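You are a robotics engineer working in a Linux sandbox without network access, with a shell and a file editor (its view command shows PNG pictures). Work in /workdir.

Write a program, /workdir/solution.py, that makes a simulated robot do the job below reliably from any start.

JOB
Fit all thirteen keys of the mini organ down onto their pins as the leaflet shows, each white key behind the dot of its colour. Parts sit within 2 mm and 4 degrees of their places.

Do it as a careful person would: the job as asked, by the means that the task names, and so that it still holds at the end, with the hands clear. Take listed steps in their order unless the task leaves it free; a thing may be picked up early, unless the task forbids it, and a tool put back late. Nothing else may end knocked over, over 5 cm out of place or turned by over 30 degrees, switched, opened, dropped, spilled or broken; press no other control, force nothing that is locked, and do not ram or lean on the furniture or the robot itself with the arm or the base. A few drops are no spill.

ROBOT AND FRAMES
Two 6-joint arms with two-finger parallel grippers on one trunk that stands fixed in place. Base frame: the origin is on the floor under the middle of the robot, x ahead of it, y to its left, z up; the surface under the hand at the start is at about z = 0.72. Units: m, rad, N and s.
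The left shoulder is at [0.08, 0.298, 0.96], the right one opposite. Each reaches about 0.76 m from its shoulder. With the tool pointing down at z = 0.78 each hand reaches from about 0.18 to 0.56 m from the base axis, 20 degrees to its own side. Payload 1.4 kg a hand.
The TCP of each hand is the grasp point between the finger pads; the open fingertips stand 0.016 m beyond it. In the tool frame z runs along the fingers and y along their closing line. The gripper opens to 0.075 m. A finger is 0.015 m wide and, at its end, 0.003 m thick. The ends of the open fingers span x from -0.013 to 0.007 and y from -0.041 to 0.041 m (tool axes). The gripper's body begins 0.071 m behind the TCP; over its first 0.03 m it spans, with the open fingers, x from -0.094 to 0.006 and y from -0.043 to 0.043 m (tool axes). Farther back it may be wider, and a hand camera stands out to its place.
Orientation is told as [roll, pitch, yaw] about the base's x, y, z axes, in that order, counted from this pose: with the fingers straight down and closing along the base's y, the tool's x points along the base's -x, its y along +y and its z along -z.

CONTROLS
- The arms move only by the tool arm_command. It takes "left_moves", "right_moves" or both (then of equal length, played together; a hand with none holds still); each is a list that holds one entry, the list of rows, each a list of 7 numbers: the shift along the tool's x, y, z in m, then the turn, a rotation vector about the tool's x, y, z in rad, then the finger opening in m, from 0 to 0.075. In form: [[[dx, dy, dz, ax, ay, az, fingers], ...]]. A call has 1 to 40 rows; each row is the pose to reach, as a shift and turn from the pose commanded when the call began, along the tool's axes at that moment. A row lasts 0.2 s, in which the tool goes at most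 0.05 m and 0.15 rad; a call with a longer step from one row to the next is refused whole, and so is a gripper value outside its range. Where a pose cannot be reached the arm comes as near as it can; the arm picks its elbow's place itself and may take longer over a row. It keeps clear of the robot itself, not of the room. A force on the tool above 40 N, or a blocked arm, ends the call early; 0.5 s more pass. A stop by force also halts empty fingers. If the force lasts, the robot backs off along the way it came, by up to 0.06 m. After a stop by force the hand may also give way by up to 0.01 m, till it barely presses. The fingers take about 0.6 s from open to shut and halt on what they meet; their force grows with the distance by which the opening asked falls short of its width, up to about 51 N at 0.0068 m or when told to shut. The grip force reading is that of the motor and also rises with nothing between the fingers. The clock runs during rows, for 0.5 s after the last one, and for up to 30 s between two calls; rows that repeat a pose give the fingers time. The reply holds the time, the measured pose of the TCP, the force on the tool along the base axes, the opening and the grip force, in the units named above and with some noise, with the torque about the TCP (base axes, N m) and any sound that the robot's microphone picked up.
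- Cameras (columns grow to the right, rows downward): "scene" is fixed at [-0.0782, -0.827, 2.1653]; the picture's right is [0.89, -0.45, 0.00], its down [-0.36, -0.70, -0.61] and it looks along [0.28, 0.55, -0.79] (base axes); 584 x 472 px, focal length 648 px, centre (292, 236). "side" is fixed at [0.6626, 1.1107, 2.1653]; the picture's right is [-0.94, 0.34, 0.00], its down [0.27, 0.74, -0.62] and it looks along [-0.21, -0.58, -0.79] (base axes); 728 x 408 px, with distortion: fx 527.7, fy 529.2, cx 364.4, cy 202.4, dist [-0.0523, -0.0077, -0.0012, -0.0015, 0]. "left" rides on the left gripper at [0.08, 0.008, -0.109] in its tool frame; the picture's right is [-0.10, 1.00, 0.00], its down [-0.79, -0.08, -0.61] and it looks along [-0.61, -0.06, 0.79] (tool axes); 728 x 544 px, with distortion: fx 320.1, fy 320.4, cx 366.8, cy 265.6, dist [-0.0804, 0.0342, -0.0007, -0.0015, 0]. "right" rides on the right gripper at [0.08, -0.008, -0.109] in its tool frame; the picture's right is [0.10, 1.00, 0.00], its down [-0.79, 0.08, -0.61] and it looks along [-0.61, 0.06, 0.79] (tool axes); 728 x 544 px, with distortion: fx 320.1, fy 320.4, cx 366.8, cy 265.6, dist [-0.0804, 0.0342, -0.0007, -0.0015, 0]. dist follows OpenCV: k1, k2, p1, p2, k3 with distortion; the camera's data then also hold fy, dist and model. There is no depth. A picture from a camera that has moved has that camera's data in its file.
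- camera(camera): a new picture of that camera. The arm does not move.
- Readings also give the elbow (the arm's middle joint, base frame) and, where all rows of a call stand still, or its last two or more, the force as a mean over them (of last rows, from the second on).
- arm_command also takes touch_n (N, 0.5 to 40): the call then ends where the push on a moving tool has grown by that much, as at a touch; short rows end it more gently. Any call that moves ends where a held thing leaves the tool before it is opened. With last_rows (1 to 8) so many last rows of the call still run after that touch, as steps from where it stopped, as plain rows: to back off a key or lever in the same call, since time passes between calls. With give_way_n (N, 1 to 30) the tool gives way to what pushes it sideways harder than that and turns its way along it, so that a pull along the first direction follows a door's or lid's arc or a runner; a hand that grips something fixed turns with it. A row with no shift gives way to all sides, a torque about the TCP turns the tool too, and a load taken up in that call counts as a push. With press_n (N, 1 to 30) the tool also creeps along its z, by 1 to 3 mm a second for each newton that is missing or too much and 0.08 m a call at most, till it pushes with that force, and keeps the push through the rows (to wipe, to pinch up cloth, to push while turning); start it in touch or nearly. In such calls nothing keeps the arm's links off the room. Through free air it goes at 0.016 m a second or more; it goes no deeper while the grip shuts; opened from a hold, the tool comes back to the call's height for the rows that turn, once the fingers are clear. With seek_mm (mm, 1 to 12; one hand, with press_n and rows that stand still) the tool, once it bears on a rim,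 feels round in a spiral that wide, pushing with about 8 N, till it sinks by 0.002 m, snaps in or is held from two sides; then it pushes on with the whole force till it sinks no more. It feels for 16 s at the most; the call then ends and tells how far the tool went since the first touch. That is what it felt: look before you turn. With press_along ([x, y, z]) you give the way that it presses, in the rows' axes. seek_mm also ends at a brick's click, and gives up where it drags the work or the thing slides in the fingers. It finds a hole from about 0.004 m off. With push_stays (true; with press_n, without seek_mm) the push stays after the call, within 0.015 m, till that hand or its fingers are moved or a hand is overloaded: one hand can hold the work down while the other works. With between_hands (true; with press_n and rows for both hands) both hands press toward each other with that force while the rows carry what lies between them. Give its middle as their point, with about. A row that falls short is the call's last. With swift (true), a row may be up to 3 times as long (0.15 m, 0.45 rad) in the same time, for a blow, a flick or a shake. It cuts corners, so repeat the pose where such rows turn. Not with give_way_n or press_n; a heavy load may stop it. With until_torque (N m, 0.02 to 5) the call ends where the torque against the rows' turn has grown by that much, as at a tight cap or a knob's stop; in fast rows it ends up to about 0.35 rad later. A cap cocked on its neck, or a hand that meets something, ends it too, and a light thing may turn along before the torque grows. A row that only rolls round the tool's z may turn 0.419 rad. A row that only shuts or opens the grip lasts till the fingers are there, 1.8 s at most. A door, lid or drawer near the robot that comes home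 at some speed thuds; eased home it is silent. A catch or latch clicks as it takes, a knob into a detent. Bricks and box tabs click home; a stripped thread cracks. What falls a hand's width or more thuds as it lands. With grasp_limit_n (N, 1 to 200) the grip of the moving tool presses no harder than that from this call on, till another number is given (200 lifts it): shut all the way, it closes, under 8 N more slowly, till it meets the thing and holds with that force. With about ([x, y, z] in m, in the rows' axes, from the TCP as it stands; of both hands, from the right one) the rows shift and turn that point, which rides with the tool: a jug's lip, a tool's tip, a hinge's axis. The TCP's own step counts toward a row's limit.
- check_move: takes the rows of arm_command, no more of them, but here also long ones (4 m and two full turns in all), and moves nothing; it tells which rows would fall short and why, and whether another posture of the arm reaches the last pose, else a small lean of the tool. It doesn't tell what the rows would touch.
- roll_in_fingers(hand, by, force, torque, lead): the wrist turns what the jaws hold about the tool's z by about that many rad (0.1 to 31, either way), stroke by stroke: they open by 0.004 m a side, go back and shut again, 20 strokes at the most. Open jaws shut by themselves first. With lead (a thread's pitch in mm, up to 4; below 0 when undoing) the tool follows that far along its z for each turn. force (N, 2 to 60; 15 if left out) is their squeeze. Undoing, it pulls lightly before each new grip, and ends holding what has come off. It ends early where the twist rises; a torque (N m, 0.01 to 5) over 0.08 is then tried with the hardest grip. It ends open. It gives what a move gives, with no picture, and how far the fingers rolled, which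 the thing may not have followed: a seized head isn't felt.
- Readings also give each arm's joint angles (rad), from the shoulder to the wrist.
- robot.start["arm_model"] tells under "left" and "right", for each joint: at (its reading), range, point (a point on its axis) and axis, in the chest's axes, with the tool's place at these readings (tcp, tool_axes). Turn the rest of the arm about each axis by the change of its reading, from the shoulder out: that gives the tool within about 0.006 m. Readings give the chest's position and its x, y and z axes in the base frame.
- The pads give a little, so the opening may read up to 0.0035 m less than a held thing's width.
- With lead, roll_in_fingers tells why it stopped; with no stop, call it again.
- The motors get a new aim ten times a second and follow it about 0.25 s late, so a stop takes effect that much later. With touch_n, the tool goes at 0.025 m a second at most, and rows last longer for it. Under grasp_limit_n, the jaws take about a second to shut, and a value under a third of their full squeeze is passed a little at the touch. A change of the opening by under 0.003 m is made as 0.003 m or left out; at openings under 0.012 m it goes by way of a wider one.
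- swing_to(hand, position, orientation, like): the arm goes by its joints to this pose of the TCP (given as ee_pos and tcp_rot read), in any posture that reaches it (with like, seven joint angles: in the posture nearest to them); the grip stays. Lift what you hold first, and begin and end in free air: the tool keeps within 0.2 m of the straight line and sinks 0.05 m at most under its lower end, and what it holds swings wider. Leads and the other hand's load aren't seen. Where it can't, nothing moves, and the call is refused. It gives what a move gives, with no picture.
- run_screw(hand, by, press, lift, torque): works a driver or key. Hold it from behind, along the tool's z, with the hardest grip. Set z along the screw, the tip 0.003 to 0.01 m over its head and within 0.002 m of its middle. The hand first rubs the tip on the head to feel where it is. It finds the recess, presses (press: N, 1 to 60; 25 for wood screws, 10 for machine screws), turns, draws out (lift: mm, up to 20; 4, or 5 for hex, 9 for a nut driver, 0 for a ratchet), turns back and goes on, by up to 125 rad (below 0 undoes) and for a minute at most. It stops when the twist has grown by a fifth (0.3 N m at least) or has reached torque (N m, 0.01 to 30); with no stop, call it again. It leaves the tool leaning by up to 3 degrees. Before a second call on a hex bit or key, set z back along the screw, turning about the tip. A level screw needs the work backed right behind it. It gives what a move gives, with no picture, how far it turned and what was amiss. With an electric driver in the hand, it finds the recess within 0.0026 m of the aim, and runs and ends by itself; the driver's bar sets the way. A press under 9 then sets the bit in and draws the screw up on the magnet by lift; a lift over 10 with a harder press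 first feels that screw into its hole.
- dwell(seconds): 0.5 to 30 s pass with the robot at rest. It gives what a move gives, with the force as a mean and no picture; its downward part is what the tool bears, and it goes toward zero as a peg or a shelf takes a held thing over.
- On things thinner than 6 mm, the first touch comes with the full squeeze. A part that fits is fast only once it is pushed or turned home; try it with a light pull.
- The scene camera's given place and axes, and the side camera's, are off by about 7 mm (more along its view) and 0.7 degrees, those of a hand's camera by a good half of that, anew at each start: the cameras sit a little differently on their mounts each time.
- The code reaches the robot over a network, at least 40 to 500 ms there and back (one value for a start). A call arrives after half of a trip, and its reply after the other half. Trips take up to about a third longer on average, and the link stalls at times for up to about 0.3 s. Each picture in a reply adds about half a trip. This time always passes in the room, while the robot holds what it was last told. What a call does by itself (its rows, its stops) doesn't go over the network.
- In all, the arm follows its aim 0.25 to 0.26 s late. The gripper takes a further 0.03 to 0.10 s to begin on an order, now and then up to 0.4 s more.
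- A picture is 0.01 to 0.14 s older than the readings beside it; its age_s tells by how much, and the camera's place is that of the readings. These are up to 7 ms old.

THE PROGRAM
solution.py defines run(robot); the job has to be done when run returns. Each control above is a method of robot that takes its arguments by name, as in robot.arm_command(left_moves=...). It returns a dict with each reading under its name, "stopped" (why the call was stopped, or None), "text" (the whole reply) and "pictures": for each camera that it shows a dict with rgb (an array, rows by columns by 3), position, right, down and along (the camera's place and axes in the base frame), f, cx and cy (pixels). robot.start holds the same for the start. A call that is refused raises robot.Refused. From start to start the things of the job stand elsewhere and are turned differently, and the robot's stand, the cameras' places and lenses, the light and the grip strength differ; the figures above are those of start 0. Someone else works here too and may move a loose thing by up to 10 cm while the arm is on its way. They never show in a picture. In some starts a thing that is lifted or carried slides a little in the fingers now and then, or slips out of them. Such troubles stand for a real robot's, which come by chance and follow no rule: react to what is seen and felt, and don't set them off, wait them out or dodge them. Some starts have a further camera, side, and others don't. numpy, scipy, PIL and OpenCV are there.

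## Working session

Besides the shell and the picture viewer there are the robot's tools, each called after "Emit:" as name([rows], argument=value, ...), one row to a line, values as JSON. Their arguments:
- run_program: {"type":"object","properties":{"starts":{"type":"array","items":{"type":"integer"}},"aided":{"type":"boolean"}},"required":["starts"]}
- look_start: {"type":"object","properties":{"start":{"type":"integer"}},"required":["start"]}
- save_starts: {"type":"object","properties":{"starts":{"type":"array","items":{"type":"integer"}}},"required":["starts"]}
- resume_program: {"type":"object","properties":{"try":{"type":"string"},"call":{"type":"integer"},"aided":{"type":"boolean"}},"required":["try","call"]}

Start 0 reads:
clock: 0.0
left_ee_pos: [0.3364, 0.2759, 0.9437]
left_tcp_rot: [0.004, 0.003, 0.0]
left_contact_force: [0.2, -0.5, -1.0]
left_ft_torque: [0.0, 0.0, 0.05]
left_finger_gap: 0.0749
left_grip_force: 0.0
left_joint angles: [0.077, 0.199, 0.0, 1.751, 1.196, 1.574, 0.077]
left_elbow: [0.1319, 0.2941, 1.219]
right_ee_pos: [0.3265, -0.0728, 0.9428]
right_tcp_rot: [-0.003, -0.004, 0.003]
right_contact_force: [-0.4, 0.2, 0.6]
right_ft_torque: [0.01, 0.02, 0.02]
right_finger_gap: 0.0749
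right_grip_force: 0.1
right_joint angles: [0.634, 0.442, 0.0, 1.429, 1.271, 1.576, 0.63]
right_elbow: [0.167, -0.2209, 1.199]
chest position: [0.0001, -0.0, 0.9601]
chest axes: [[1.0, 0.0, 0.0], [0.0, 1.0, 0.0], [0.0, 0.0, 1.0]]
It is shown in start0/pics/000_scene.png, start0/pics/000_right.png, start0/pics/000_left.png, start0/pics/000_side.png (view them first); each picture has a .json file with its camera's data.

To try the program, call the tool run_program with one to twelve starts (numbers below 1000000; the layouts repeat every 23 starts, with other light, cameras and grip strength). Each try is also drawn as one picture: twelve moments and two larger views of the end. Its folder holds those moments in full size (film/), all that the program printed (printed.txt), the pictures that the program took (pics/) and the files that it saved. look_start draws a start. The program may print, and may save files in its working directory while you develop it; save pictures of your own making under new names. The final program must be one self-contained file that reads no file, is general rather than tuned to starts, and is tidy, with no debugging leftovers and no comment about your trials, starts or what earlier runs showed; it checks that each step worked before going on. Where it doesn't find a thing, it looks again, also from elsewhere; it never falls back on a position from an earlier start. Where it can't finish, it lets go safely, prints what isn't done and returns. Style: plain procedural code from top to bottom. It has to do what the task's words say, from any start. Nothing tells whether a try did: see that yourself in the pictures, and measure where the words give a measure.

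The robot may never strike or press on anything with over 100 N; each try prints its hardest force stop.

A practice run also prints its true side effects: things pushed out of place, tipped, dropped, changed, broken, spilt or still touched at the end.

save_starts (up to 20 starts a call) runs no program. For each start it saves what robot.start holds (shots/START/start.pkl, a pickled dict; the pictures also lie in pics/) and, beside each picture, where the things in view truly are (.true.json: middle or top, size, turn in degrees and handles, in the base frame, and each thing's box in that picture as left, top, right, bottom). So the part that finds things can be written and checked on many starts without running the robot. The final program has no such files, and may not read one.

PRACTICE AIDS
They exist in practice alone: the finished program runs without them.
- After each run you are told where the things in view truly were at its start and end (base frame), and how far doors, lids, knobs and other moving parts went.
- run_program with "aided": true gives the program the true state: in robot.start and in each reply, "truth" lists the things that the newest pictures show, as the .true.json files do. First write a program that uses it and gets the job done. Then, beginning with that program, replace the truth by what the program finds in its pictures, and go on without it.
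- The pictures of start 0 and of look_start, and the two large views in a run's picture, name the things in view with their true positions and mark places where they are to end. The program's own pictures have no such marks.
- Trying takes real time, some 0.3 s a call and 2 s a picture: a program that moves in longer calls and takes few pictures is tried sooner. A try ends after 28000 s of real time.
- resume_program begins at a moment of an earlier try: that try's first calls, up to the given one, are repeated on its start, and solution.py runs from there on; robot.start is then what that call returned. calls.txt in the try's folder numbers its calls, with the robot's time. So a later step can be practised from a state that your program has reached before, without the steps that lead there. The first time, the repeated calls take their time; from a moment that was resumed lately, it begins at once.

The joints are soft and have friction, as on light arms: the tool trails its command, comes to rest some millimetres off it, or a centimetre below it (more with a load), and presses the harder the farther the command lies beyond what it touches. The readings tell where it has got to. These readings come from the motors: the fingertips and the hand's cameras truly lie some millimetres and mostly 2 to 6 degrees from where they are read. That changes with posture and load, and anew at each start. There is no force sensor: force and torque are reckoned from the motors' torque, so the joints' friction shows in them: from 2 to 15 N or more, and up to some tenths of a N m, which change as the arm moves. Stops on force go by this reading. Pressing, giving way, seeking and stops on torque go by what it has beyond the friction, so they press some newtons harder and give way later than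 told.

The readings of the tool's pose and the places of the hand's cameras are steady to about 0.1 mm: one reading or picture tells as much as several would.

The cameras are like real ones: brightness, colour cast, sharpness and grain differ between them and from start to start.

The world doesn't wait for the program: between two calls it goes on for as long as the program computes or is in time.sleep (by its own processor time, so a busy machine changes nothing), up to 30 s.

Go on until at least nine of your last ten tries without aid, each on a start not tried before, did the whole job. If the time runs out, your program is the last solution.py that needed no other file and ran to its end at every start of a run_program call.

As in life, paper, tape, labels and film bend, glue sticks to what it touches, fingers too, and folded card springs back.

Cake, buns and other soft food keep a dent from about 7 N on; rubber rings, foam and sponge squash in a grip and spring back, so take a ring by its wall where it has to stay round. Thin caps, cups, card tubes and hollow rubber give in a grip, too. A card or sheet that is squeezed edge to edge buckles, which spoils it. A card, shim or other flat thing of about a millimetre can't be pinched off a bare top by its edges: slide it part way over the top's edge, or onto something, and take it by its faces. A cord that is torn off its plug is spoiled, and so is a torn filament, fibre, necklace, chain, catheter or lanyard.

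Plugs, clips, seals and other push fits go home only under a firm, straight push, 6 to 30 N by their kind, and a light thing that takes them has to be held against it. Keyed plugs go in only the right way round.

```bash
cd /workdir; ls -laR . | head -60; cat start0/pics/*.json; nproc; free -g; python3 -c "import cv2, scipy, numpy; print(cv2.__version__, scipy.__version__, numpy.__version__)"
```

```text
.:
total 16
drwxr-xr-x  4 agent agent 4096 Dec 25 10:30 .
drwxr-xr-x 22 root  root  4096 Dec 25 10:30 ..
drwxr-xr-x  2 agent agent 4096 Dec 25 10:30 pics
drwxr-xr-x  3 agent agent 4096 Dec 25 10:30 start0

./pics:
total 8
drwxr-xr-x 2 agent agent 4096 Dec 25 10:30 .
drwxr-xr-x 4 agent agent 4096 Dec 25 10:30 ..

./start0:
total 12
drwxr-xr-x 3 agent agent 4096 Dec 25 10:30 .
drwxr-xr-x 4 agent agent 4096 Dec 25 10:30 ..
drwxr-xr-x 2 agent agent 4096 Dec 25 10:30 pics

./start0/pics:
total 1928
drwxr-xr-x 2 agent agent   4096 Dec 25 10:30 .
drwxr-xr-x 3 agent agent   4096 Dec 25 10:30 ..
-rw-r--r-- 1 agent agent    278 Jan  1  1970 000_left.json
-rw-r--r-- 1 agent agent 497855 Jan  1  1970 000_left.png
-rw-r--r-- 1 agent agent    279 Jan  1  1970 000_right.json
-rw-r--r-- 1 agent agent 473605 Jan  1  1970 000_right.png
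-rw-r--r-- 1 agent agent    196 Jan  1  1970 000_scene.json
-rw-r--r-- 1 agent agent 457885 Jan  1  1970 000_scene.png
-rw-r--r-- 1 agent agent    277 Jan  1  1970 000_side.json
-rw-r--r-- 1 agent agent 513066 Jan  1  1970 000_side.png
{"position": [0.2561, 0.2835, 1.0551], "right": [0.0969, 0.9953, 0.0031], "down": [0.789, -0.0788, 0.6094], "along": [0.6067, -0.0566, -0.7929], "f": 320.1, "cx": 366.8, "cy": 265.6, "fy": 320.4, "dist": [-0.0804, 0.0342, -0.0007, -0.0015, 0], "model": "radial", "age_s": 0.033}{"position": [0.2452, -0.0803, 1.0516], "right": [-0.1004, 0.9949, -0.0047], "down": [0.7851, 0.0821, 0.6139], "along": [0.6111, 0.058, -0.7894], "f": 320.1, "cx": 366.8, "cy": 265.6, "fy": 320.4, "dist": [-0.0804, 0.0342, -0.0007, -0.0015, 0], "model": "radial", "age_s": 0.033}{"position": [-0.0782, -0.827, 2.1653], "right": [0.891, -0.454, 0.0], "down": [-0.358, -0.7026, -0.6149], "along": [0.2792, 0.5479, -0.7886], "f": 648.4, "cx": 292.0, "cy": 236.0, "age_s": 0.069}{"position": [0.6626, 1.1107, 2.1653], "right": [-0.941, 0.3383, 0.0], "down": [0.2667, 0.742, -0.6151], "along": [-0.2081, -0.5788, -0.7885], "f": 527.7, "cx": 364.4, "cy": 202.4, "fy": 529.2, "dist": [-0.0523, -0.0077, -0.0012, -0.0015, 0], "model": "radial", "age_s": 0.055}2
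               total        used        free      shared  buff/cache   available
Mem:               3           0           3           0           0           3
Swap:              0           0           0
4.12.0 1.16.1 2.3.5
```

View /workdir/start0/pics/000_scene.png

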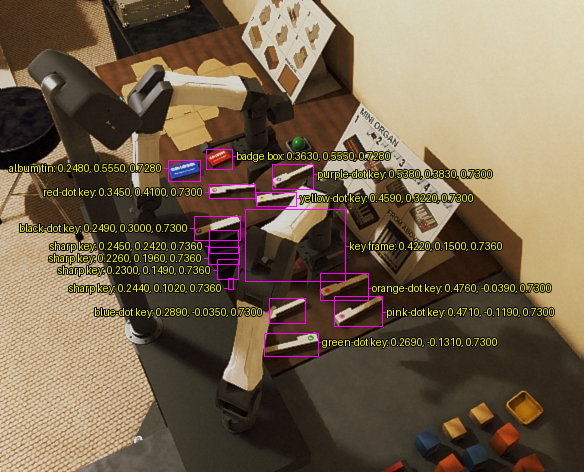

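View /workdir/start0/pics/000_right.png

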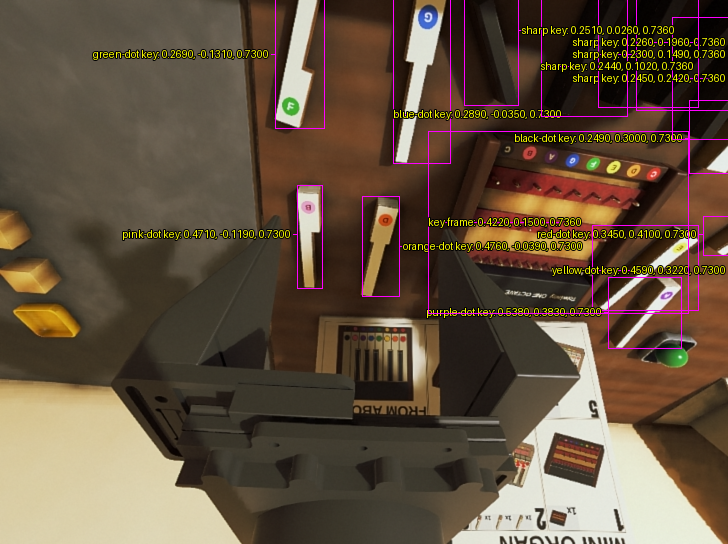

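View /workdir/start0/pics/000_left.png

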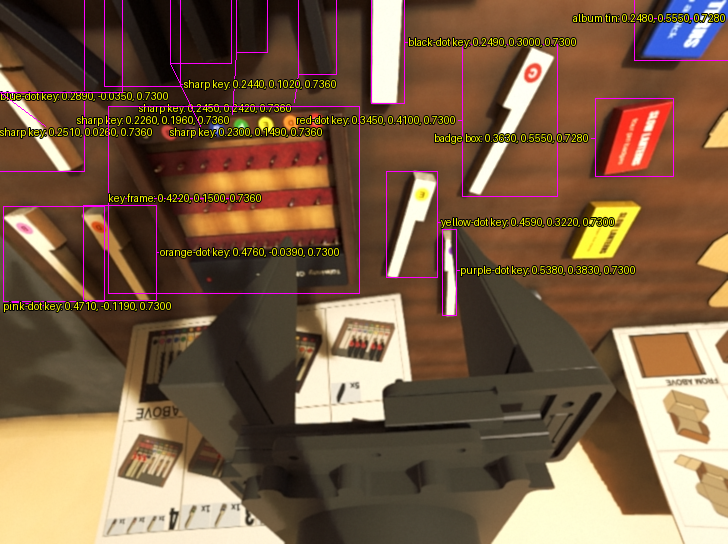

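View /workdir/start0/pics/000_side.png

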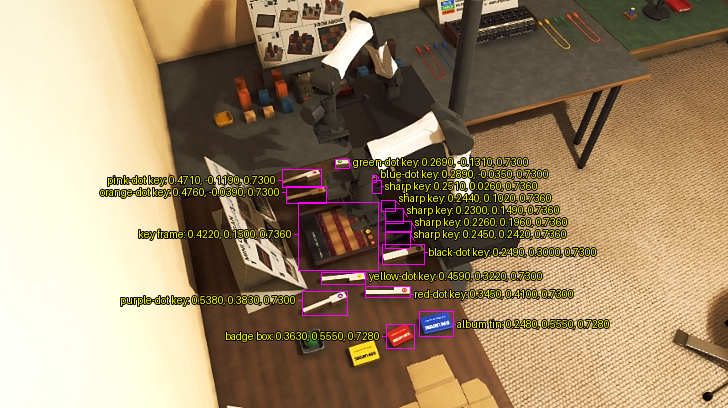

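Emit:
save_starts(starts=[0,1,2,3,4,5,6,7,8,9,10,11])

```text
shots/0: start.pkl, pics/000_scene.true.json, pics/000_right.true.json, pics/000_left.true.json, pics/000_side.true.json
shots/1: start.pkl, pics/000_scene.true.json, pics/000_right.true.json, pics/000_left.true.json, pics/000_side.true.json
shots/2: start.pkl, pics/000_scene.true.json, pics/000_right.true.json, pics/000_left.true.json, pics/000_side.true.json
shots/3: start.pkl, pics/000_scene.true.json, pics/000_right.true.json, pics/000_left.true.json, pics/000_side.true.json
shots/4: start.pkl, pics/000_scene.true.json, pics/000_right.true.json, pics/000_left.true.json, pics/000_side.true.json
shots/5: start.pkl, pics/000_scene.true.json, pics/000_right.true.json, pics/000_left.true.json, pics/000_side.true.json
shots/6: start.pkl, pics/000_scene.true.json, pics/000_right.true.json, pics/000_left.true.json, pics/000_side.true.json
shots/7: start.pkl, pics/000_scene.true.json, pics/000_right.true.json, pics/000_left.true.json, pics/000_side.true.json
shots/8: start.pkl, pics/000_scene.true.json, pics/000_right.true.json, pics/000_left.true.json, pics/000_side.true.json
shots/9: start.pkl, pics/000_scene.true.json, pics/000_right.true.json, pics/000_left.true.json, pics/000_side.true.json
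shots/10: start.pkl, pics/000_scene.true.json, pics/000_right.true.json, pics/000_left.true.json, pics/000_side.true.json
shots/11: start.pkl, pics/000_scene.true.json, pics/000_right.true.json, pics/000_left.true.json, pics/000_side.true.json
```

Emit:
save_starts(starts=[12,13,14,15,16,17,18,19,20,21,22])

```text
shots/12: start.pkl, pics/000_scene.true.json, pics/000_right.true.json, pics/000_left.true.json, pics/000_side.true.json
shots/13: start.pkl, pics/000_scene.true.json, pics/000_right.true.json, pics/000_left.true.json, pics/000_side.true.json
shots/14: start.pkl, pics/000_scene.true.json, pics/000_right.true.json, pics/000_left.true.json, pics/000_side.true.json
shots/15: start.pkl, pics/000_scene.true.json, pics/000_right.true.json, pics/000_left.true.json, pics/000_side.true.json
shots/16: start.pkl, pics/000_scene.true.json, pics/000_right.true.json, pics/000_left.true.json, pics/000_side.true.json
shots/17: start.pkl, pics/000_scene.true.json, pics/000_right.true.json, pics/000_left.true.json, pics/000_side.true.json
shots/18: start.pkl, pics/000_scene.true.json, pics/000_right.true.json, pics/000_left.true.json, pics/000_side.true.json
shots/19: start.pkl, pics/000_scene.true.json, pics/000_right.true.json, pics/000_left.true.json, pics/000_side.true.json
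shots/20: start.pkl, pics/000_scene.true.json, pics/000_right.true.json, pics/000_left.true.json, pics/000_side.true.json
shots/21: start.pkl, pics/000_scene.true.json, pics/000_right.true.json, pics/000_left.true.json, pics/000_side.true.json
shots/22: start.pkl, pics/000_scene.true.json, pics/000_right.true.json, pics/000_left.true.json, pics/000_side.true.json
```

```bash
cd /workdir; ls -R shots/0; cat shots/0/pics/000_left.true.json; echo; cat shots/0/pics/000_scene.true.json; python3 -c "
import pickle
s=pickle.load(open('shots/0/start.pkl','rb'))
for k,v in s.items():
    if k=='pictures':
        for c,p in v.items(): print(c,{a:(b if a!='rgb' else b.shape) for a,b in p.items()})
    else: print(k,repr(v))
"
```

```text
shots/0:
pics
start.pkl

shots/0/pics:
000_left.json
000_left.png
000_left.true.json
000_right.json
000_right.png
000_right.true.json
000_scene.json
000_scene.png
000_scene.true.json
000_side.json
000_side.png
000_side.true.json
{"time_s": 0.0, "things": [{"name": "red-dot key", "centre": [0.345, 0.41, 0.73], "size": [0.022, 0.135, 0.021], "yaw": -109.0, "tilt": 0, "foot_top_z": [0.72, 0.741], "box": [462, 44, 557, 196]}, {"name": "orange-dot key", "centre": [0.476, -0.039, 0.73], "size": [0.022, 0.135, 0.021], "yaw": -92.0, "tilt": 0, "foot_top_z": [0.72, 0.741], "box": [83, 205, 156, 300]}, {"name": "yellow-dot key", "centre": [0.459, 0.322, 0.73], "size": [0.023, 0.135, 0.021], "yaw": -103.0, "tilt": 0, "foot_top_z": [0.72, 0.741], "box": [386, 171, 437, 277]}, {"name": "green-dot key", "centre": [0.269, -0.131, 0.73], "size": [0.022, 0.135, 0.021], "yaw": 77.0, "tilt": 0, "foot_top_z": [0.72, 0.741]}, {"name": "blue-dot key", "centre": [0.289, -0.035, 0.73], "size": [0.022, 0.135, 0.021], "yaw": -90.0, "tilt": 0, "foot_top_z": [0.72, 0.741],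 "box": [-27, -1, 84, 171]}, {"name": "purple-dot key", "centre": [0.538, 0.383, 0.73], "size": [0.022, 0.135, 0.021], "yaw": -85.0, "tilt": 0, "foot_top_z": [0.72, 0.741], "box": [442, 229, 456, 315]}, {"name": "pink-dot key", "centre": [0.471, -0.119, 0.73], "size": [0.023, 0.135, 0.021], "yaw": -86.0, "tilt": 0, "foot_top_z": [0.72, 0.741], "box": [3, 206, 104, 301]}, {"name": "black-dot key", "centre": [0.249, 0.3, 0.73], "size": [0.023, 0.135, 0.021], "yaw": -93.0, "tilt": 0, "foot_top_z": [0.72, 0.741], "box": [371, -17, 404, 103]}, {"name": "sharp key", "centre": [0.245, 0.242, 0.736], "size": [0.013, 0.085, 0.032], "yaw": -83.0, "tilt": 0, "foot_top_z": [0.72, 0.752], "box": [298, -17, 336, 74]}, {"name": "sharp key", "centre": [0.226, 0.196, 0.736], "size": [0.013, 0.085, 0.032], "yaw": -101.0, "tilt": 0, "foot_top_z": [0.72, 0.752], "box": [236, -17, 267, 52]}, {"name": "sharp key", "centre": [0.23, 0.149, 0.736], "size": [0.013, 0.085, 0.032], "yaw": -83.0, "tilt": 0, "foot_top_z": [0.72, 0.752], "box": [170, -16, 231, 63]}, {"name": "sharp key", "centre": [0.244, 0.102, 0.736], "size": [0.013, 0.085, 0.032], "yaw": -90.0, "tilt": 0, "foot_top_z": [0.72, 0.752], "box": [104, -18, 180, 86]}, {"name": "sharp key", "centre": [0.251, 0.026, 0.736], "size": [0.013, 0.085, 0.032], "yaw": -53.0, "tilt": 0, "foot_top_z": [0.72, 0.752], "box": [-32, -31, 122, 92]}, {"name": "key frame", "centre": [0.422, 0.15, 0.736], "size": [0.218, 0.206, 0.033], "yaw": -90.0, "tilt": 0, "foot_top_z": [0.72, 0.753], "box": [108, 106, 359, 293]}, {"name": "badge box", "centre": [0.363, 0.555, 0.728], "size": [0.066, 0.046, 0.016], "yaw": 7.0, "tilt": 0, "foot_top_z": [0.72, 0.736], "box": [595, 98, 673, 176]}, {"name": "album tin", "centre": [0.248, 0.555, 0.728], "size": [0.089, 0.053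, 0.016], "yaw": -6.0, "tilt": 0, "foot_top_z": [0.72, 0.736], "box": [634, -29, 760, 60]}]}
{"time_s": 0.0, "things": [{"name": "red-dot key", "centre": [0.345, 0.41, 0.73], "size": [0.022, 0.135, 0.021], "yaw": -109.0, "tilt": 0, "foot_top_z": [0.72, 0.741], "box": [209, 184, 255, 198]}, {"name": "orange-dot key", "centre": [0.476, -0.039, 0.73], "size": [0.022, 0.135, 0.021], "yaw": -92.0, "tilt": 0, "foot_top_z": [0.72, 0.741], "box": [320, 273, 368, 300]}, {"name": "yellow-dot key", "centre": [0.459, 0.322, 0.73], "size": [0.023, 0.135, 0.021], "yaw": -103.0, "tilt": 0, "foot_top_z": [0.72, 0.741], "box": [256, 192, 296, 206]}, {"name": "green-dot key", "centre": [0.269, -0.131, 0.73], "size": [0.022, 0.135, 0.021], "yaw": 77.0, "tilt": 0, "foot_top_z": [0.72, 0.741], "box": [264, 333, 318, 356]}, {"name": "blue-dot key", "centre": [0.289, -0.035, 0.73], "size": [0.022, 0.135, 0.021], "yaw": -90.0, "tilt": 0, "foot_top_z": [0.72, 0.741], "box": [269, 298, 305, 323]}, {"name": "purple-dot key", "centre": [0.538, 0.383, 0.73], "size": [0.022, 0.135, 0.021], "yaw": -85.0, "tilt": 0, "foot_top_z": [0.72, 0.741], "box": [272, 164, 313, 189]}, {"name": "pink-dot key", "centre": [0.471, -0.119, 0.73], "size": [0.023, 0.135, 0.021], "yaw": -86.0, "tilt": 0, "foot_top_z": [0.72, 0.741], "box": [334, 296, 382, 326]}, {"name": "black-dot key", "centre": [0.249, 0.3, 0.73], "size": [0.023, 0.135, 0.021], "yaw": -93.0, "tilt": 0, "foot_top_z": [0.72, 0.741], "box": [194, 216, 240, 240]}, {"name": "sharp key", "centre": [0.245, 0.242, 0.736], "size": [0.013, 0.085, 0.032], "yaw": -83.0, "tilt": 0, "foot_top_z": [0.72, 0.752], "box": [209, 230, 238, 253]}, {"name": "sharp key", "centre": [0.226, 0.196, 0.736], "size": [0.013, 0.085, 0.032], "yaw": -101.0, "tilt": 0, "foot_top_z":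 [0.72, 0.752], "box": [208, 247, 239, 264]}, {"name": "sharp key", "centre": [0.23, 0.149, 0.736], "size": [0.013, 0.085, 0.032], "yaw": -83.0, "tilt": 0, "foot_top_z": [0.72, 0.752], "box": [217, 259, 238, 279]}, {"name": "sharp key", "centre": [0.244, 0.102, 0.736], "size": [0.013, 0.085, 0.032], "yaw": -90.0, "tilt": 0, "foot_top_z": [0.72, 0.752], "box": [228, 278, 233, 289]}, {"name": "sharp key", "centre": [0.251, 0.026, 0.736], "size": [0.013, 0.085, 0.032], "yaw": -53.0, "tilt": 0, "foot_top_z": [0.72, 0.752]}, {"name": "key frame", "centre": [0.422, 0.15, 0.736], "size": [0.218, 0.206, 0.033], "yaw": -90.0, "tilt": 0, "foot_top_z": [0.72, 0.753], "box": [245, 209, 345, 281]}, {"name": "badge box", "centre": [0.363, 0.555, 0.728], "size": [0.066, 0.046, 0.016], "yaw": 7.0, "tilt": 0, "foot_top_z": [0.72, 0.736], "box": [206, 149, 232, 169]}, {"name": "album tin", "centre": [0.248, 0.555, 0.728], "size": [0.089, 0.053, 0.016], "yaw": -6.0, "tilt": 0, "foot_top_z": [0.72, 0.736], "box": [168, 160, 200, 181]}]}stopped None
text 'clock: 0.0\nleft_ee_pos: [0.3364, 0.2759, 0.9437]\nleft_tcp_rot: [0.004, 0.003, 0.0]\nleft_contact_force: [0.2, -0.5, -1.0]\nleft_ft_torque: [0.0, 0.0, 0.05]\nleft_finger_gap: 0.0749\nleft_grip_force: 0.0\nleft_joint angles: [0.077, 0.199, 0.0, 1.751, 1.196, 1.574, 0.077]\nleft_elbow: [0.1319, 0.2941, 1.219]\nright_ee_pos: [0.3265, -0.0728, 0.9428]\nright_tcp_rot: [-0.003, -0.004, 0.003]\nright_contact_force: [-0.4, 0.2, 0.6]\nright_ft_torque: [0.01, 0.02, 0.02]\nright_finger_gap: 0.0749\nright_grip_force: 0.1\nright_joint angles: [0.634, 0.442, 0.0, 1.429, 1.271, 1.576, 0.63]\nright_elbow: [0.167, -0.2209, 1.199]\nchest position: [0.0001, -0.0, 0.9601]\nchest axes: [[1.0, 0.0, 0.0], [0.0, 1.0, 0.0], [0.0, 0.0, 1.0]]'
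clock 0.0
left_ee_pos [0.3364, 0.2759, 0.9437]
left_tcp_rot [0.004, 0.003, 0.0]
left_contact_force [0.2, -0.5, -1.0]
left_ft_torque [0.0, 0.0, 0.05]
left_finger_gap 0.0749
left_grip_force 0.0
left_joint angles [0.077, 0.199, 0.0, 1.751, 1.196, 1.574, 0.077]
left_elbow [0.1319, 0.2941, 1.219]
right_ee_pos [0.3265, -0.0728, 0.9428]
right_tcp_rot [-0.003, -0.004, 0.003]
right_contact_force [-0.4, 0.2, 0.6]
right_ft_torque [0.01, 0.02, 0.02]
right_finger_gap 0.0749
right_grip_force 0.1
right_joint angles [0.634, 0.442, 0.0, 1.429, 1.271, 1.576, 0.63]
right_elbow [0.167, -0.2209, 1.199]
chest position [0.0001, -0.0, 0.9601]
chest axes [[1.0, 0.0, 0.0], [0.0, 1.0, 0.0], [0.0, 0.0, 1.0]]
scene {'position': array([-0.0782, -0.827 ,  2.1653]), 'right': array([ 0.891, -0.454,  0.   ]), 'down': array([-0.358 , -0.7026, -0.6149]), 'along': array([ 0.2792,  0.5479, -0.7886]), 'f': 648.4, 'cx': 292.0, 'cy': 236.0, 'age_s': 0.069, 'rgb': (472, 584, 3)}
right {'position': array([ 0.2452, -0.0803,  1.0516]), 'right': array([-0.1004,  0.9949, -0.0047]), 'down': array([0.7851, 0.0821, 0.6139]), 'along': array([ 0.6111,  0.058 , -0.7894]), 'f': 320.1, 'cx': 366.8, 'cy': 265.6, 'fy': 320.4, 'dist': array([-0.0804,  0.0342, -0.0007, -0.0015,  0.    ]), 'model': 'radial', 'age_s': 0.033, 'rgb': (544, 728, 3)}
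left {'position': array([0.2561, 0.2835, 1.0551]), 'right': array([0.0969, 0.9953, 0.0031]), 'down': array([ 0.789 , -0.0788,  0.6094]), 'along': array([ 0.6067, -0.0566, -0.7929]), 'f': 320.1, 'cx': 366.8, 'cy': 265.6, 'fy': 320.4, 'dist': array([-0.0804,  0.0342, -0.0007, -0.0015,  0.    ]), 'model': 'radial', 'age_s': 0.033, 'rgb': (544, 728, 3)}
side {'position': array([0.6626, 1.1107, 2.1653]), 'right': array([-0.941 ,  0.3383,  0.    ]), 'down': array([ 0.2667,  0.742 , -0.6151]), 'along': array([-0.2081, -0.5788, -0.7885]), 'f': 527.7, 'cx': 364.4, 'cy': 202.4, 'fy': 529.2, 'dist': array([-0.0523, -0.0077, -0.0012, -0.0015,  0.    ]), 'model': 'radial', 'age_s': 0.055, 'rgb': (408, 728, 3)}
arm_model {'left': {'at': [0.07662, 0.19914, 0.0, 1.75039, 1.1952, 1.57464, 0.07732], 'range': [[-2.58309, 3.01942], [-1.53589, 2.05949], [0.0, 0.0], [0.03491, 3.05433], [-1.53589, 1.53589], [0.03491, 3.10669], [-2.05949, 2.05949]], 'point': [[0.06, 0.3, -0.0409], [0.0799, 0.2984, 0.0], [0.0799, 0.2984, 0.0], [0.132, 0.2944, 0.2588], [0.3811, 0.2753, 0.2239], [0.4203, 0.2723, 0.1498], [0.3808, 0.2755, 0.1146]], 'axis': [[0.0, 0.0, -1.0], [0.0766, 0.9971, 0.0], [0.0, 0.0, 0.0], [0.0766, 0.9971, 0.0], [0.0766, 0.9971, 0.0], [0.9971, -0.0766, -0.0031], [0.0028, -0.0041, 1.0]], 'slides': [False, False, False, False, False, False, False], 'tcp': [0.3364, 0.276, -0.0162], 'tool_axes': [[-1.0, -0.0007, 0.0028], [-0.0007, 1.0, 0.0041], [-0.0028, 0.0041, -1.0]]}, 'right': {'at': [0.63408, 0.44192, 0.0, 1.4296, 1.26973, 1.57551, 0.63094], 'range': [[-2.58309, 3.01942], [-1.53589, 2.05949], [0.0, 0.0], [0.03491, 3.05433], [-1.53589, 1.53589], [0.03491, 3.10669], [-2.05949, 2.05949]], 'point': [[0.06, -0.3, -0.0409], [0.0761, -0.2881, 0.0], [0.0761, -0.2881, 0.0], [0.1671, -0.2212, 0.2386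], [0.3699, -0.0721, 0.2234], [0.4018, -0.0487, 0.1494], [0.37, -0.0722, 0.1141]], 'axis': [[0.0, 0.0, 1.0], [-0.5924, 0.8057, 0.0], [0.0, 0.0, 0.0], [-0.5924, 0.8057, 0.0], [-0.5924, 0.8057, 0.0], [-0.8057, -0.5924, -0.0003], [0.003, -0.0037, -1.0]], 'slides': [False, False, False, False, False, False, False], 'tcp': [0.3264, -0.0729, -0.0171], 'tool_axes': [[-1.0, -0.0031, -0.003], [-0.0031, 1.0, -0.0037], [0.003, -0.0037, -1.0]]}}
```

```bash
cd /workdir; mkdir -p v; cat > summ.py <<'E'
import json,glob,pickle,numpy as np
for s in range(23):
    things={}
    for c in ['scene','side','left','right']:
        try: t=json.load(open(f'shots/{s}/pics/000_{c}.true.json'))
        except: continue
        for th in t['things']:
            things[(th['name'],tuple(th['centre']))]=th
    st=pickle.load(open(f'shots/{s}/start.pkl','rb'))
    print('== start',s,list(st['pictures']),st['left_ee_pos'],st['right_ee_pos'],st['chest position'])
    for k,th in things.items():
        print('   ',th['name'],th['centre'],th['size'],th['yaw'],th['tilt'])
E
python3 summ.py
```

```text
== start 0 ['scene', 'right', 'left', 'side'] [0.3364, 0.2759, 0.9437] [0.3265, -0.0728, 0.9428] [0.0001, -0.0, 0.9601]
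    red-dot key [0.345, 0.41, 0.73] [0.022, 0.135, 0.021] -109.0 0
    orange-dot key [0.476, -0.039, 0.73] [0.022, 0.135, 0.021] -92.0 0
    yellow-dot key [0.459, 0.322, 0.73] [0.023, 0.135, 0.021] -103.0 0
    green-dot key [0.269, -0.131, 0.73] [0.022, 0.135, 0.021] 77.0 0
    blue-dot key [0.289, -0.035, 0.73] [0.022, 0.135, 0.021] -90.0 0
    purple-dot key [0.538, 0.383, 0.73] [0.022, 0.135, 0.021] -85.0 0
    pink-dot key [0.471, -0.119, 0.73] [0.023, 0.135, 0.021] -86.0 0
    black-dot key [0.249, 0.3, 0.73] [0.023, 0.135, 0.021] -93.0 0
    sharp key [0.245, 0.242, 0.736] [0.013, 0.085, 0.032] -83.0 0
    sharp key [0.226, 0.196, 0.736] [0.013, 0.085, 0.032] -101.0 0
    sharp key [0.23, 0.149, 0.736] [0.013, 0.085, 0.032] -83.0 0
    sharp key [0.244, 0.102, 0.736] [0.013, 0.085, 0.032] -90.0 0
    sharp key [0.251, 0.026, 0.736] [0.013, 0.085, 0.032] -53.0 0
    key frame [0.422, 0.15, 0.736] [0.218, 0.206, 0.033] -90.0 0
    badge box [0.363, 0.555, 0.728] [0.066, 0.046, 0.016] 7.0 0
    album tin [0.248, 0.555, 0.728] [0.089, 0.053, 0.016] -6.0 0
== start 1 ['scene', 'right', 'left', 'side'] [0.3192, 0.1011, 0.9437] [0.3506, -0.1817, 0.9432] [0.0, -0.0001, 0.9601]
    red-dot key [0.305, 0.306, 0.73] [0.022, 0.135, 0.021] -87.0 0
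    orange-dot key [0.504, -0.108, 0.73] [0.022, 0.135, 0.021] -92.0 0
    yellow-dot key [0.483, 0.213, 0.73] [0.023, 0.135, 0.021] -102.0 0
    green-dot key [0.287, -0.226, 0.73] [0.022, 0.135, 0.021] -101.0 0
    blue-dot key [0.34, -0.137, 0.73] [0.022, 0.135, 0.021] -87.0 0
    purple-dot key [0.511, 0.306, 0.73] [0.022, 0.135, 0.021] -59.0 0
    pink-dot key [0.482, -0.213, 0.73] [0.023, 0.135, 0.021] -107.0 0
    black-dot key [0.316, 0.219, 0.73] [0.023, 0.135, 0.021] -107.0 0
    sharp key [0.264, 0.136, 0.736] [0.013, 0.085, 0.032] -89.0 0
    sharp key [0.287, 0.105, 0.736] [0.013, 0.085, 0.032] -90.0 0
    sharp key [0.278, 0.054, 0.736] [0.013, 0.085, 0.032] -83.0 0
    sharp key [0.289, 0.011, 0.736] [0.013, 0.085, 0.032] -92.0 0
    sharp key [0.313, -0.068, 0.736] [0.013, 0.085, 0.032] 36.0 0
    key frame [0.472, 0.05, 0.736] [0.218, 0.206, 0.033] -90.0 0
    leaflet [0.704, -0.013, 0.853] [0.42, 0.193, 0.265] -92.0 0
    album tin [0.298, 0.455, 0.728] [0.089, 0.053, 0.016] -6.0 0
== start 2 ['scene', 'right', 'left', 'side'] [0.3529, 0.1748, 0.9435] [0.3194, -0.0952, 0.9633] [0.0002, 0.0001, 0.96]
    red-dot key [0.386, 0.363, 0.73] [0.022, 0.135, 0.021] -69.0 0
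    orange-dot key [0.565, -0.101, 0.73] [0.022, 0.135, 0.021] -107.0 0
    yellow-dot key [0.518, 0.268, 0.73] [0.023, 0.135, 0.021] -87.0 0
    green-dot key [0.336, -0.178, 0.73] [0.022, 0.135, 0.021] -92.0 0
    blue-dot key [0.371, -0.101, 0.73] [0.022, 0.135, 0.021] -89.0 0
    purple-dot key [0.538, 0.361, 0.73] [0.022, 0.135, 0.021] -78.0 0
    pink-dot key [0.62, -0.167, 0.73] [0.023, 0.135, 0.021] -90.0 0
    black-dot key [0.362, 0.281, 0.73] [0.023, 0.135, 0.021] -72.0 0
    sharp key [0.329, 0.193, 0.736] [0.013, 0.085, 0.032] -86.0 0
    sharp key [0.348, 0.137, 0.736] [0.013, 0.085, 0.032] -83.0 0
    sharp key [0.31, 0.082, 0.736] [0.013, 0.085, 0.032] -89.0 0
    sharp key [0.359, 0.051, 0.736] [0.013, 0.085, 0.032] -89.0 0
    sharp key [0.367, -0.031, 0.736] [0.013, 0.085, 0.032] -40.0 0
    key frame [0.522, 0.1, 0.736] [0.218, 0.206, 0.033] -90.0 0
    album tin [0.348, 0.505, 0.728] [0.089, 0.053, 0.016] -6.0 0
    badge box [0.463, 0.505, 0.728] [0.066, 0.046, 0.016] 7.0 0
== start 3 ['scene', 'right', 'left', 'side'] [0.3195, 0.084, 0.9439] [0.3509, -0.2374, 0.9726] [0.0, -0.0001, 0.96]
    red-dot key [0.445, 0.318, 0.73] [0.022, 0.135, 0.021] 87.0 0
    orange-dot key [0.554, -0.2, 0.73] [0.022, 0.135, 0.021] -118.0 0
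    yellow-dot key [0.491, 0.151, 0.73] [0.023, 0.135, 0.021] -89.0 0
    green-dot key [0.355, -0.255, 0.73] [0.022, 0.135, 0.021] -84.0 0
    blue-dot key [0.385, -0.201, 0.73] [0.022, 0.135, 0.021] -93.0 0
    purple-dot key [0.563, 0.303, 0.73] [0.022, 0.135, 0.021] 4.0 0
    pink-dot key [0.561, -0.281, 0.73] [0.023, 0.135, 0.021] -83.0 0
    black-dot key [0.336, 0.153, 0.73] [0.023, 0.135, 0.021] -98.0 0
    sharp key [0.346, 0.097, 0.736] [0.013, 0.085, 0.032] -83.0 0
    sharp key [0.337, 0.054, 0.736] [0.013, 0.085, 0.032] -77.0 0
    sharp key [0.336, 0.015, 0.736] [0.013, 0.085, 0.032] -91.0 0
    sharp key [0.345, -0.041, 0.736] [0.013, 0.085, 0.032] -58.0 0
    sharp key [0.337, -0.125, 0.736] [0.013, 0.085, 0.032] -55.0 0
    key frame [0.522, 0.0, 0.736] [0.218, 0.206, 0.033] -90.0 0
    album tin [0.348, 0.405, 0.728] [0.089, 0.053, 0.016] -6.0 0
    badge box [0.463, 0.405, 0.728] [0.066, 0.046, 0.016] 7.0 0
== start 4 ['scene', 'right', 'left', 'side'] [0.3243, 0.2245, 0.9821] [0.3212, -0.0894, 0.9433] [-0.0, 0.0, 0.96]
    red-dot key [0.359, 0.337, 0.73] [0.022, 0.135, 0.021] -77.0 0
    orange-dot key [0.547, -0.056, 0.73] [0.022, 0.135, 0.021] -103.0 0
    yellow-dot key [0.565, 0.29, 0.73] [0.023, 0.135, 0.021] -98.0 0
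    green-dot key [0.369, -0.16, 0.73] [0.022, 0.135, 0.021] -101.0 0
    blue-dot key [0.375, -0.097, 0.73] [0.022, 0.135, 0.021] 81.0 0
    purple-dot key [0.541, 0.385, 0.73] [0.022, 0.135, 0.021] -113.0 0
    pink-dot key [0.571, -0.143, 0.73] [0.023, 0.135, 0.021] -80.0 0
    black-dot key [0.363, 0.269, 0.73] [0.023, 0.135, 0.021] -84.0 0
    sharp key [0.344, 0.216, 0.736] [0.013, 0.085, 0.032] -79.0 0
    sharp key [0.339, 0.147, 0.736] [0.013, 0.085, 0.032] -79.0 0
    sharp key [0.313, 0.102, 0.736] [0.013, 0.085, 0.032] -96.0 0
    sharp key [0.321, 0.068, 0.736] [0.013, 0.085, 0.032] -89.0 0
    sharp key [0.333, -0.001, 0.736] [0.013, 0.085, 0.032] 109.0 0
    key frame [0.522, 0.1, 0.736] [0.218, 0.206, 0.033] -90.0 0
    album tin [0.348, 0.505, 0.728] [0.089, 0.053, 0.016] -6.0 0
    badge box [0.463, 0.505, 0.728] [0.066, 0.046, 0.016] 7.0 0
== start 5 ['scene', 'right', 'left', 'side'] [0.3277, 0.0716, 0.9437] [0.3228, -0.2272, 0.9435] [-0.0001, 0.0, 0.96]
    red-dot key [0.408, 0.223, 0.73] [0.022, 0.135, 0.021] -82.0 0
    orange-dot key [0.546, -0.223, 0.73] [0.022, 0.135, 0.021] -95.0 0
    yellow-dot key [0.511, 0.114, 0.73] [0.023, 0.135, 0.021] -88.0 0
    green-dot key [0.386, -0.314, 0.73] [0.022, 0.135, 0.021] -74.0 0
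    blue-dot key [0.37, -0.243, 0.73] [0.022, 0.135, 0.021] -89.0 0
    purple-dot key [0.559, 0.238, 0.73] [0.022, 0.135, 0.021] -110.0 0
    pink-dot key [0.558, -0.276, 0.73] [0.023, 0.135, 0.021] -91.0 0
    black-dot key [0.36, 0.148, 0.73] [0.023, 0.135, 0.021] -88.0 0
    sharp key [0.326, 0.087, 0.736] [0.013, 0.085, 0.032] -68.0 0
    sharp key [0.309, 0.01, 0.736] [0.013, 0.085, 0.032] -86.0 0
    sharp key [0.346, -0.042, 0.736] [0.013, 0.085, 0.032] -105.0 0
    sharp key [0.328, -0.093, 0.736] [0.013, 0.085, 0.032] -82.0 0
    sharp key [0.342, -0.158, 0.736] [0.013, 0.085, 0.032] 49.0 0
    key frame [0.522, -0.05, 0.736] [0.218, 0.206, 0.033] -90.0 0
    album tin [0.348, 0.355, 0.728] [0.089, 0.053, 0.016] -6.0 0
    badge box [0.463, 0.355, 0.728] [0.066, 0.046, 0.016] 7.0 0
== start 6 ['scene', 'right', 'left', 'side'] [0.3245, 0.0841, 0.9435] [0.317, -0.235, 1.015] [0.0, -0.0, 0.96]
    red-dot key [0.541, 0.256, 0.73] [0.022, 0.135, 0.021] -95.0 0
    orange-dot key [0.635, -0.281, 0.73] [0.022, 0.135, 0.021] -81.0 0
    yellow-dot key [0.628, 0.103, 0.73] [0.023, 0.135, 0.021] -83.0 0
    green-dot key [0.48, -0.326, 0.73] [0.022, 0.135, 0.021] -90.0 0
    blue-dot key [0.473, -0.231, 0.73] [0.022, 0.135, 0.021] -89.0 0
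    purple-dot key [0.648, 0.195, 0.73] [0.022, 0.135, 0.021] -88.0 0
    pink-dot key [0.649, -0.342, 0.73] [0.023, 0.135, 0.021] -97.0 0
    black-dot key [0.463, 0.107, 0.73] [0.023, 0.135, 0.021] -99.0 0
    sharp key [0.416, 0.031, 0.736] [0.013, 0.085, 0.032] -89.0 0
    sharp key [0.414, -0.016, 0.736] [0.013, 0.085, 0.032] -91.0 0
    sharp key [0.435, -0.063, 0.736] [0.013, 0.085, 0.032] -82.0 0
    sharp key [0.443, -0.107, 0.736] [0.013, 0.085, 0.032] -97.0 0
    sharp key [0.418, -0.149, 0.736] [0.013, 0.085, 0.032] -85.0 0
    album tin [0.448, 0.355, 0.728] [0.089, 0.053, 0.016] -6.0 0
    key frame [0.622, -0.05, 0.736] [0.218, 0.206, 0.033] -90.0 0
    badge box [0.563, 0.355, 0.728] [0.066, 0.046, 0.016] 7.0 0
== start 7 ['scene', 'right', 'left', 'side'] [0.3567, 0.2709, 0.943] [0.2686, -0.0514, 0.9656] [0.0001, 0.0, 0.96]
    red-dot key [0.493, 0.433, 0.73] [0.022, 0.135, 0.021] -92.0 0
    orange-dot key [0.559, -0.063, 0.73] [0.022, 0.135, 0.021] -90.0 0
    yellow-dot key [0.521, 0.258, 0.73] [0.023, 0.135, 0.021] -93.0 0
    green-dot key [0.384, -0.131, 0.73] [0.022, 0.135, 0.021] -116.0 0
    blue-dot key [0.383, -0.048, 0.73] [0.022, 0.135, 0.021] -81.0 0
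    purple-dot key [0.537, 0.346, 0.73] [0.022, 0.135, 0.021] -101.0 0
    pink-dot key [0.557, -0.149, 0.73] [0.023, 0.135, 0.021] -103.0 0
    black-dot key [0.334, 0.297, 0.73] [0.023, 0.135, 0.021] -94.0 0
    sharp key [0.382, 0.25, 0.736] [0.013, 0.085, 0.032] -85.0 0
    sharp key [0.353, 0.194, 0.736] [0.013, 0.085, 0.032] -108.0 0
    sharp key [0.321, 0.113, 0.736] [0.013, 0.085, 0.032] -78.0 0
    sharp key [0.334, 0.042, 0.736] [0.013, 0.085, 0.032] -75.0 0
    sharp key [0.354, -0.003, 0.736] [0.013, 0.085, 0.032] -92.0 0
    album tin [0.348, 0.505, 0.728] [0.089, 0.053, 0.016] -6.0 0
    key frame [0.522, 0.1, 0.736] [0.218, 0.206, 0.033] -90.0 0
    badge box [0.463, 0.505, 0.728] [0.066, 0.046, 0.016] 7.0 0
== start 8 ['scene', 'right', 'left', 'side'] [0.3069, 0.1293, 0.9891] [0.3525, -0.1788, 0.9434] [-0.0002, 0.0001, 0.9598]
    red-dot key [0.302, 0.312, 0.73] [0.022, 0.135, 0.021] -104.0 0
    orange-dot key [0.481, -0.107, 0.73] [0.022, 0.135, 0.021] -81.0 0
    yellow-dot key [0.504, 0.251, 0.73] [0.023, 0.135, 0.021] -89.0 0
    green-dot key [0.253, -0.209, 0.73] [0.022, 0.135, 0.021] -92.0 0
    blue-dot key [0.297, -0.123, 0.73] [0.022, 0.135, 0.021] -92.0 0
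    purple-dot key [0.483, 0.31, 0.73] [0.022, 0.135, 0.021] -99.0 0
    pink-dot key [0.443, -0.183, 0.73] [0.023, 0.135, 0.021] -84.0 0
    black-dot key [0.246, 0.21, 0.73] [0.023, 0.135, 0.021] -83.0 0
    sharp key [0.235, 0.154, 0.736] [0.013, 0.085, 0.032] -95.0 0
    sharp key [0.243, 0.088, 0.736] [0.013, 0.085, 0.032] -92.0 0
    sharp key [0.21, 0.046, 0.736] [0.013, 0.085, 0.032] -82.0 0
    sharp key [0.228, 0.0, 0.736] [0.013, 0.085, 0.032] -96.0 0
    sharp key [0.211, -0.062, 0.736] [0.013, 0.085, 0.032] -87.0 0
    key frame [0.422, 0.05, 0.736] [0.218, 0.206, 0.033] -90.0 0
    leaflet [0.689, -0.001, 0.853] [0.42, 0.193, 0.265] -92.0 0
    badge box [0.363, 0.455, 0.728] [0.066, 0.046, 0.016] 7.0 0
== start 9 ['scene', 'right', 'left', 'side'] [0.2549, 0.0938, 1.0143] [0.2959, -0.1538, 1.0214] [0.0001, 0.0001, 0.9599]
    red-dot key [0.267, 0.269, 0.73] [0.022, 0.135, 0.021] -98.0 0
    orange-dot key [0.466, -0.157, 0.73] [0.022, 0.135, 0.021] -86.0 0
    yellow-dot key [0.424, 0.198, 0.73] [0.023, 0.135, 0.021] -92.0 0
    green-dot key [0.264, -0.212, 0.73] [0.022, 0.135, 0.021] 105.0 0
    blue-dot key [0.297, -0.146, 0.73] [0.022, 0.135, 0.021] -88.0 0
    purple-dot key [0.446, 0.287, 0.73] [0.022, 0.135, 0.021] -89.0 0
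    pink-dot key [0.45, -0.237, 0.73] [0.023, 0.135, 0.021] -87.0 0
    black-dot key [0.233, 0.191, 0.73] [0.023, 0.135, 0.021] -90.0 0
    sharp key [0.253, 0.113, 0.736] [0.013, 0.085, 0.032] 69.0 0
    sharp key [0.24, 0.038, 0.736] [0.013, 0.085, 0.032] -89.0 0
    sharp key [0.225, -0.017, 0.736] [0.013, 0.085, 0.032] -87.0 0
    sharp key [0.254, -0.058, 0.736] [0.013, 0.085, 0.032] -93.0 0
    sharp key [0.242, -0.091, 0.736] [0.013, 0.085, 0.032] -93.0 0
    key frame [0.422, 0.0, 0.736] [0.218, 0.206, 0.033] -90.0 0
    album tin [0.248, 0.405, 0.728] [0.089, 0.053, 0.016] -6.0 0
    badge box [0.363, 0.405, 0.728] [0.066, 0.046, 0.016] 7.0 0
== start 10 ['scene', 'right', 'left', 'side'] [0.2635, 0.4589, 0.9898] [0.3484, -0.1861, 0.9432] [0.0002, 0.0, 0.96]
    red-dot key [0.387, 0.323, 0.73] [0.022, 0.135, 0.021] -60.0 0
    orange-dot key [0.637, -0.148, 0.73] [0.022, 0.135, 0.021] -95.0 0
    yellow-dot key [0.623, 0.255, 0.73] [0.023, 0.135, 0.021] -72.0 0
    green-dot key [0.41, -0.213, 0.73] [0.022, 0.135, 0.021] -79.0 0
    blue-dot key [0.429, -0.13, 0.73] [0.022, 0.135, 0.021] -87.0 0
    purple-dot key [0.585, 0.36, 0.73] [0.022, 0.135, 0.021] -60.0 0
    pink-dot key [0.594, -0.225, 0.73] [0.023, 0.135, 0.021] 74.0 0
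    black-dot key [0.403, 0.229, 0.73] [0.023, 0.135, 0.021] -83.0 0
    sharp key [0.402, 0.17, 0.736] [0.013, 0.085, 0.032] -67.0 0
    sharp key [0.389, 0.094, 0.736] [0.013, 0.085, 0.032] -88.0 0
    sharp key [0.388, 0.034, 0.736] [0.013, 0.085, 0.032] -86.0 0
    sharp key [0.41, -0.003, 0.736] [0.013, 0.085, 0.032] -89.0 0
    sharp key [0.399, -0.064, 0.736] [0.013, 0.085, 0.032] -121.0 0
    album tin [0.398, 0.455, 0.728] [0.089, 0.053, 0.016] -6.0 0Traceback (most recent call last):
  File "/workdir/summ.py", line 12, in <module>
    print('   ',th['name'],th['centre'],th['size'],th['yaw'],th['tilt'])
                                        ~~^^^^^^^^
KeyError: 'size'
```

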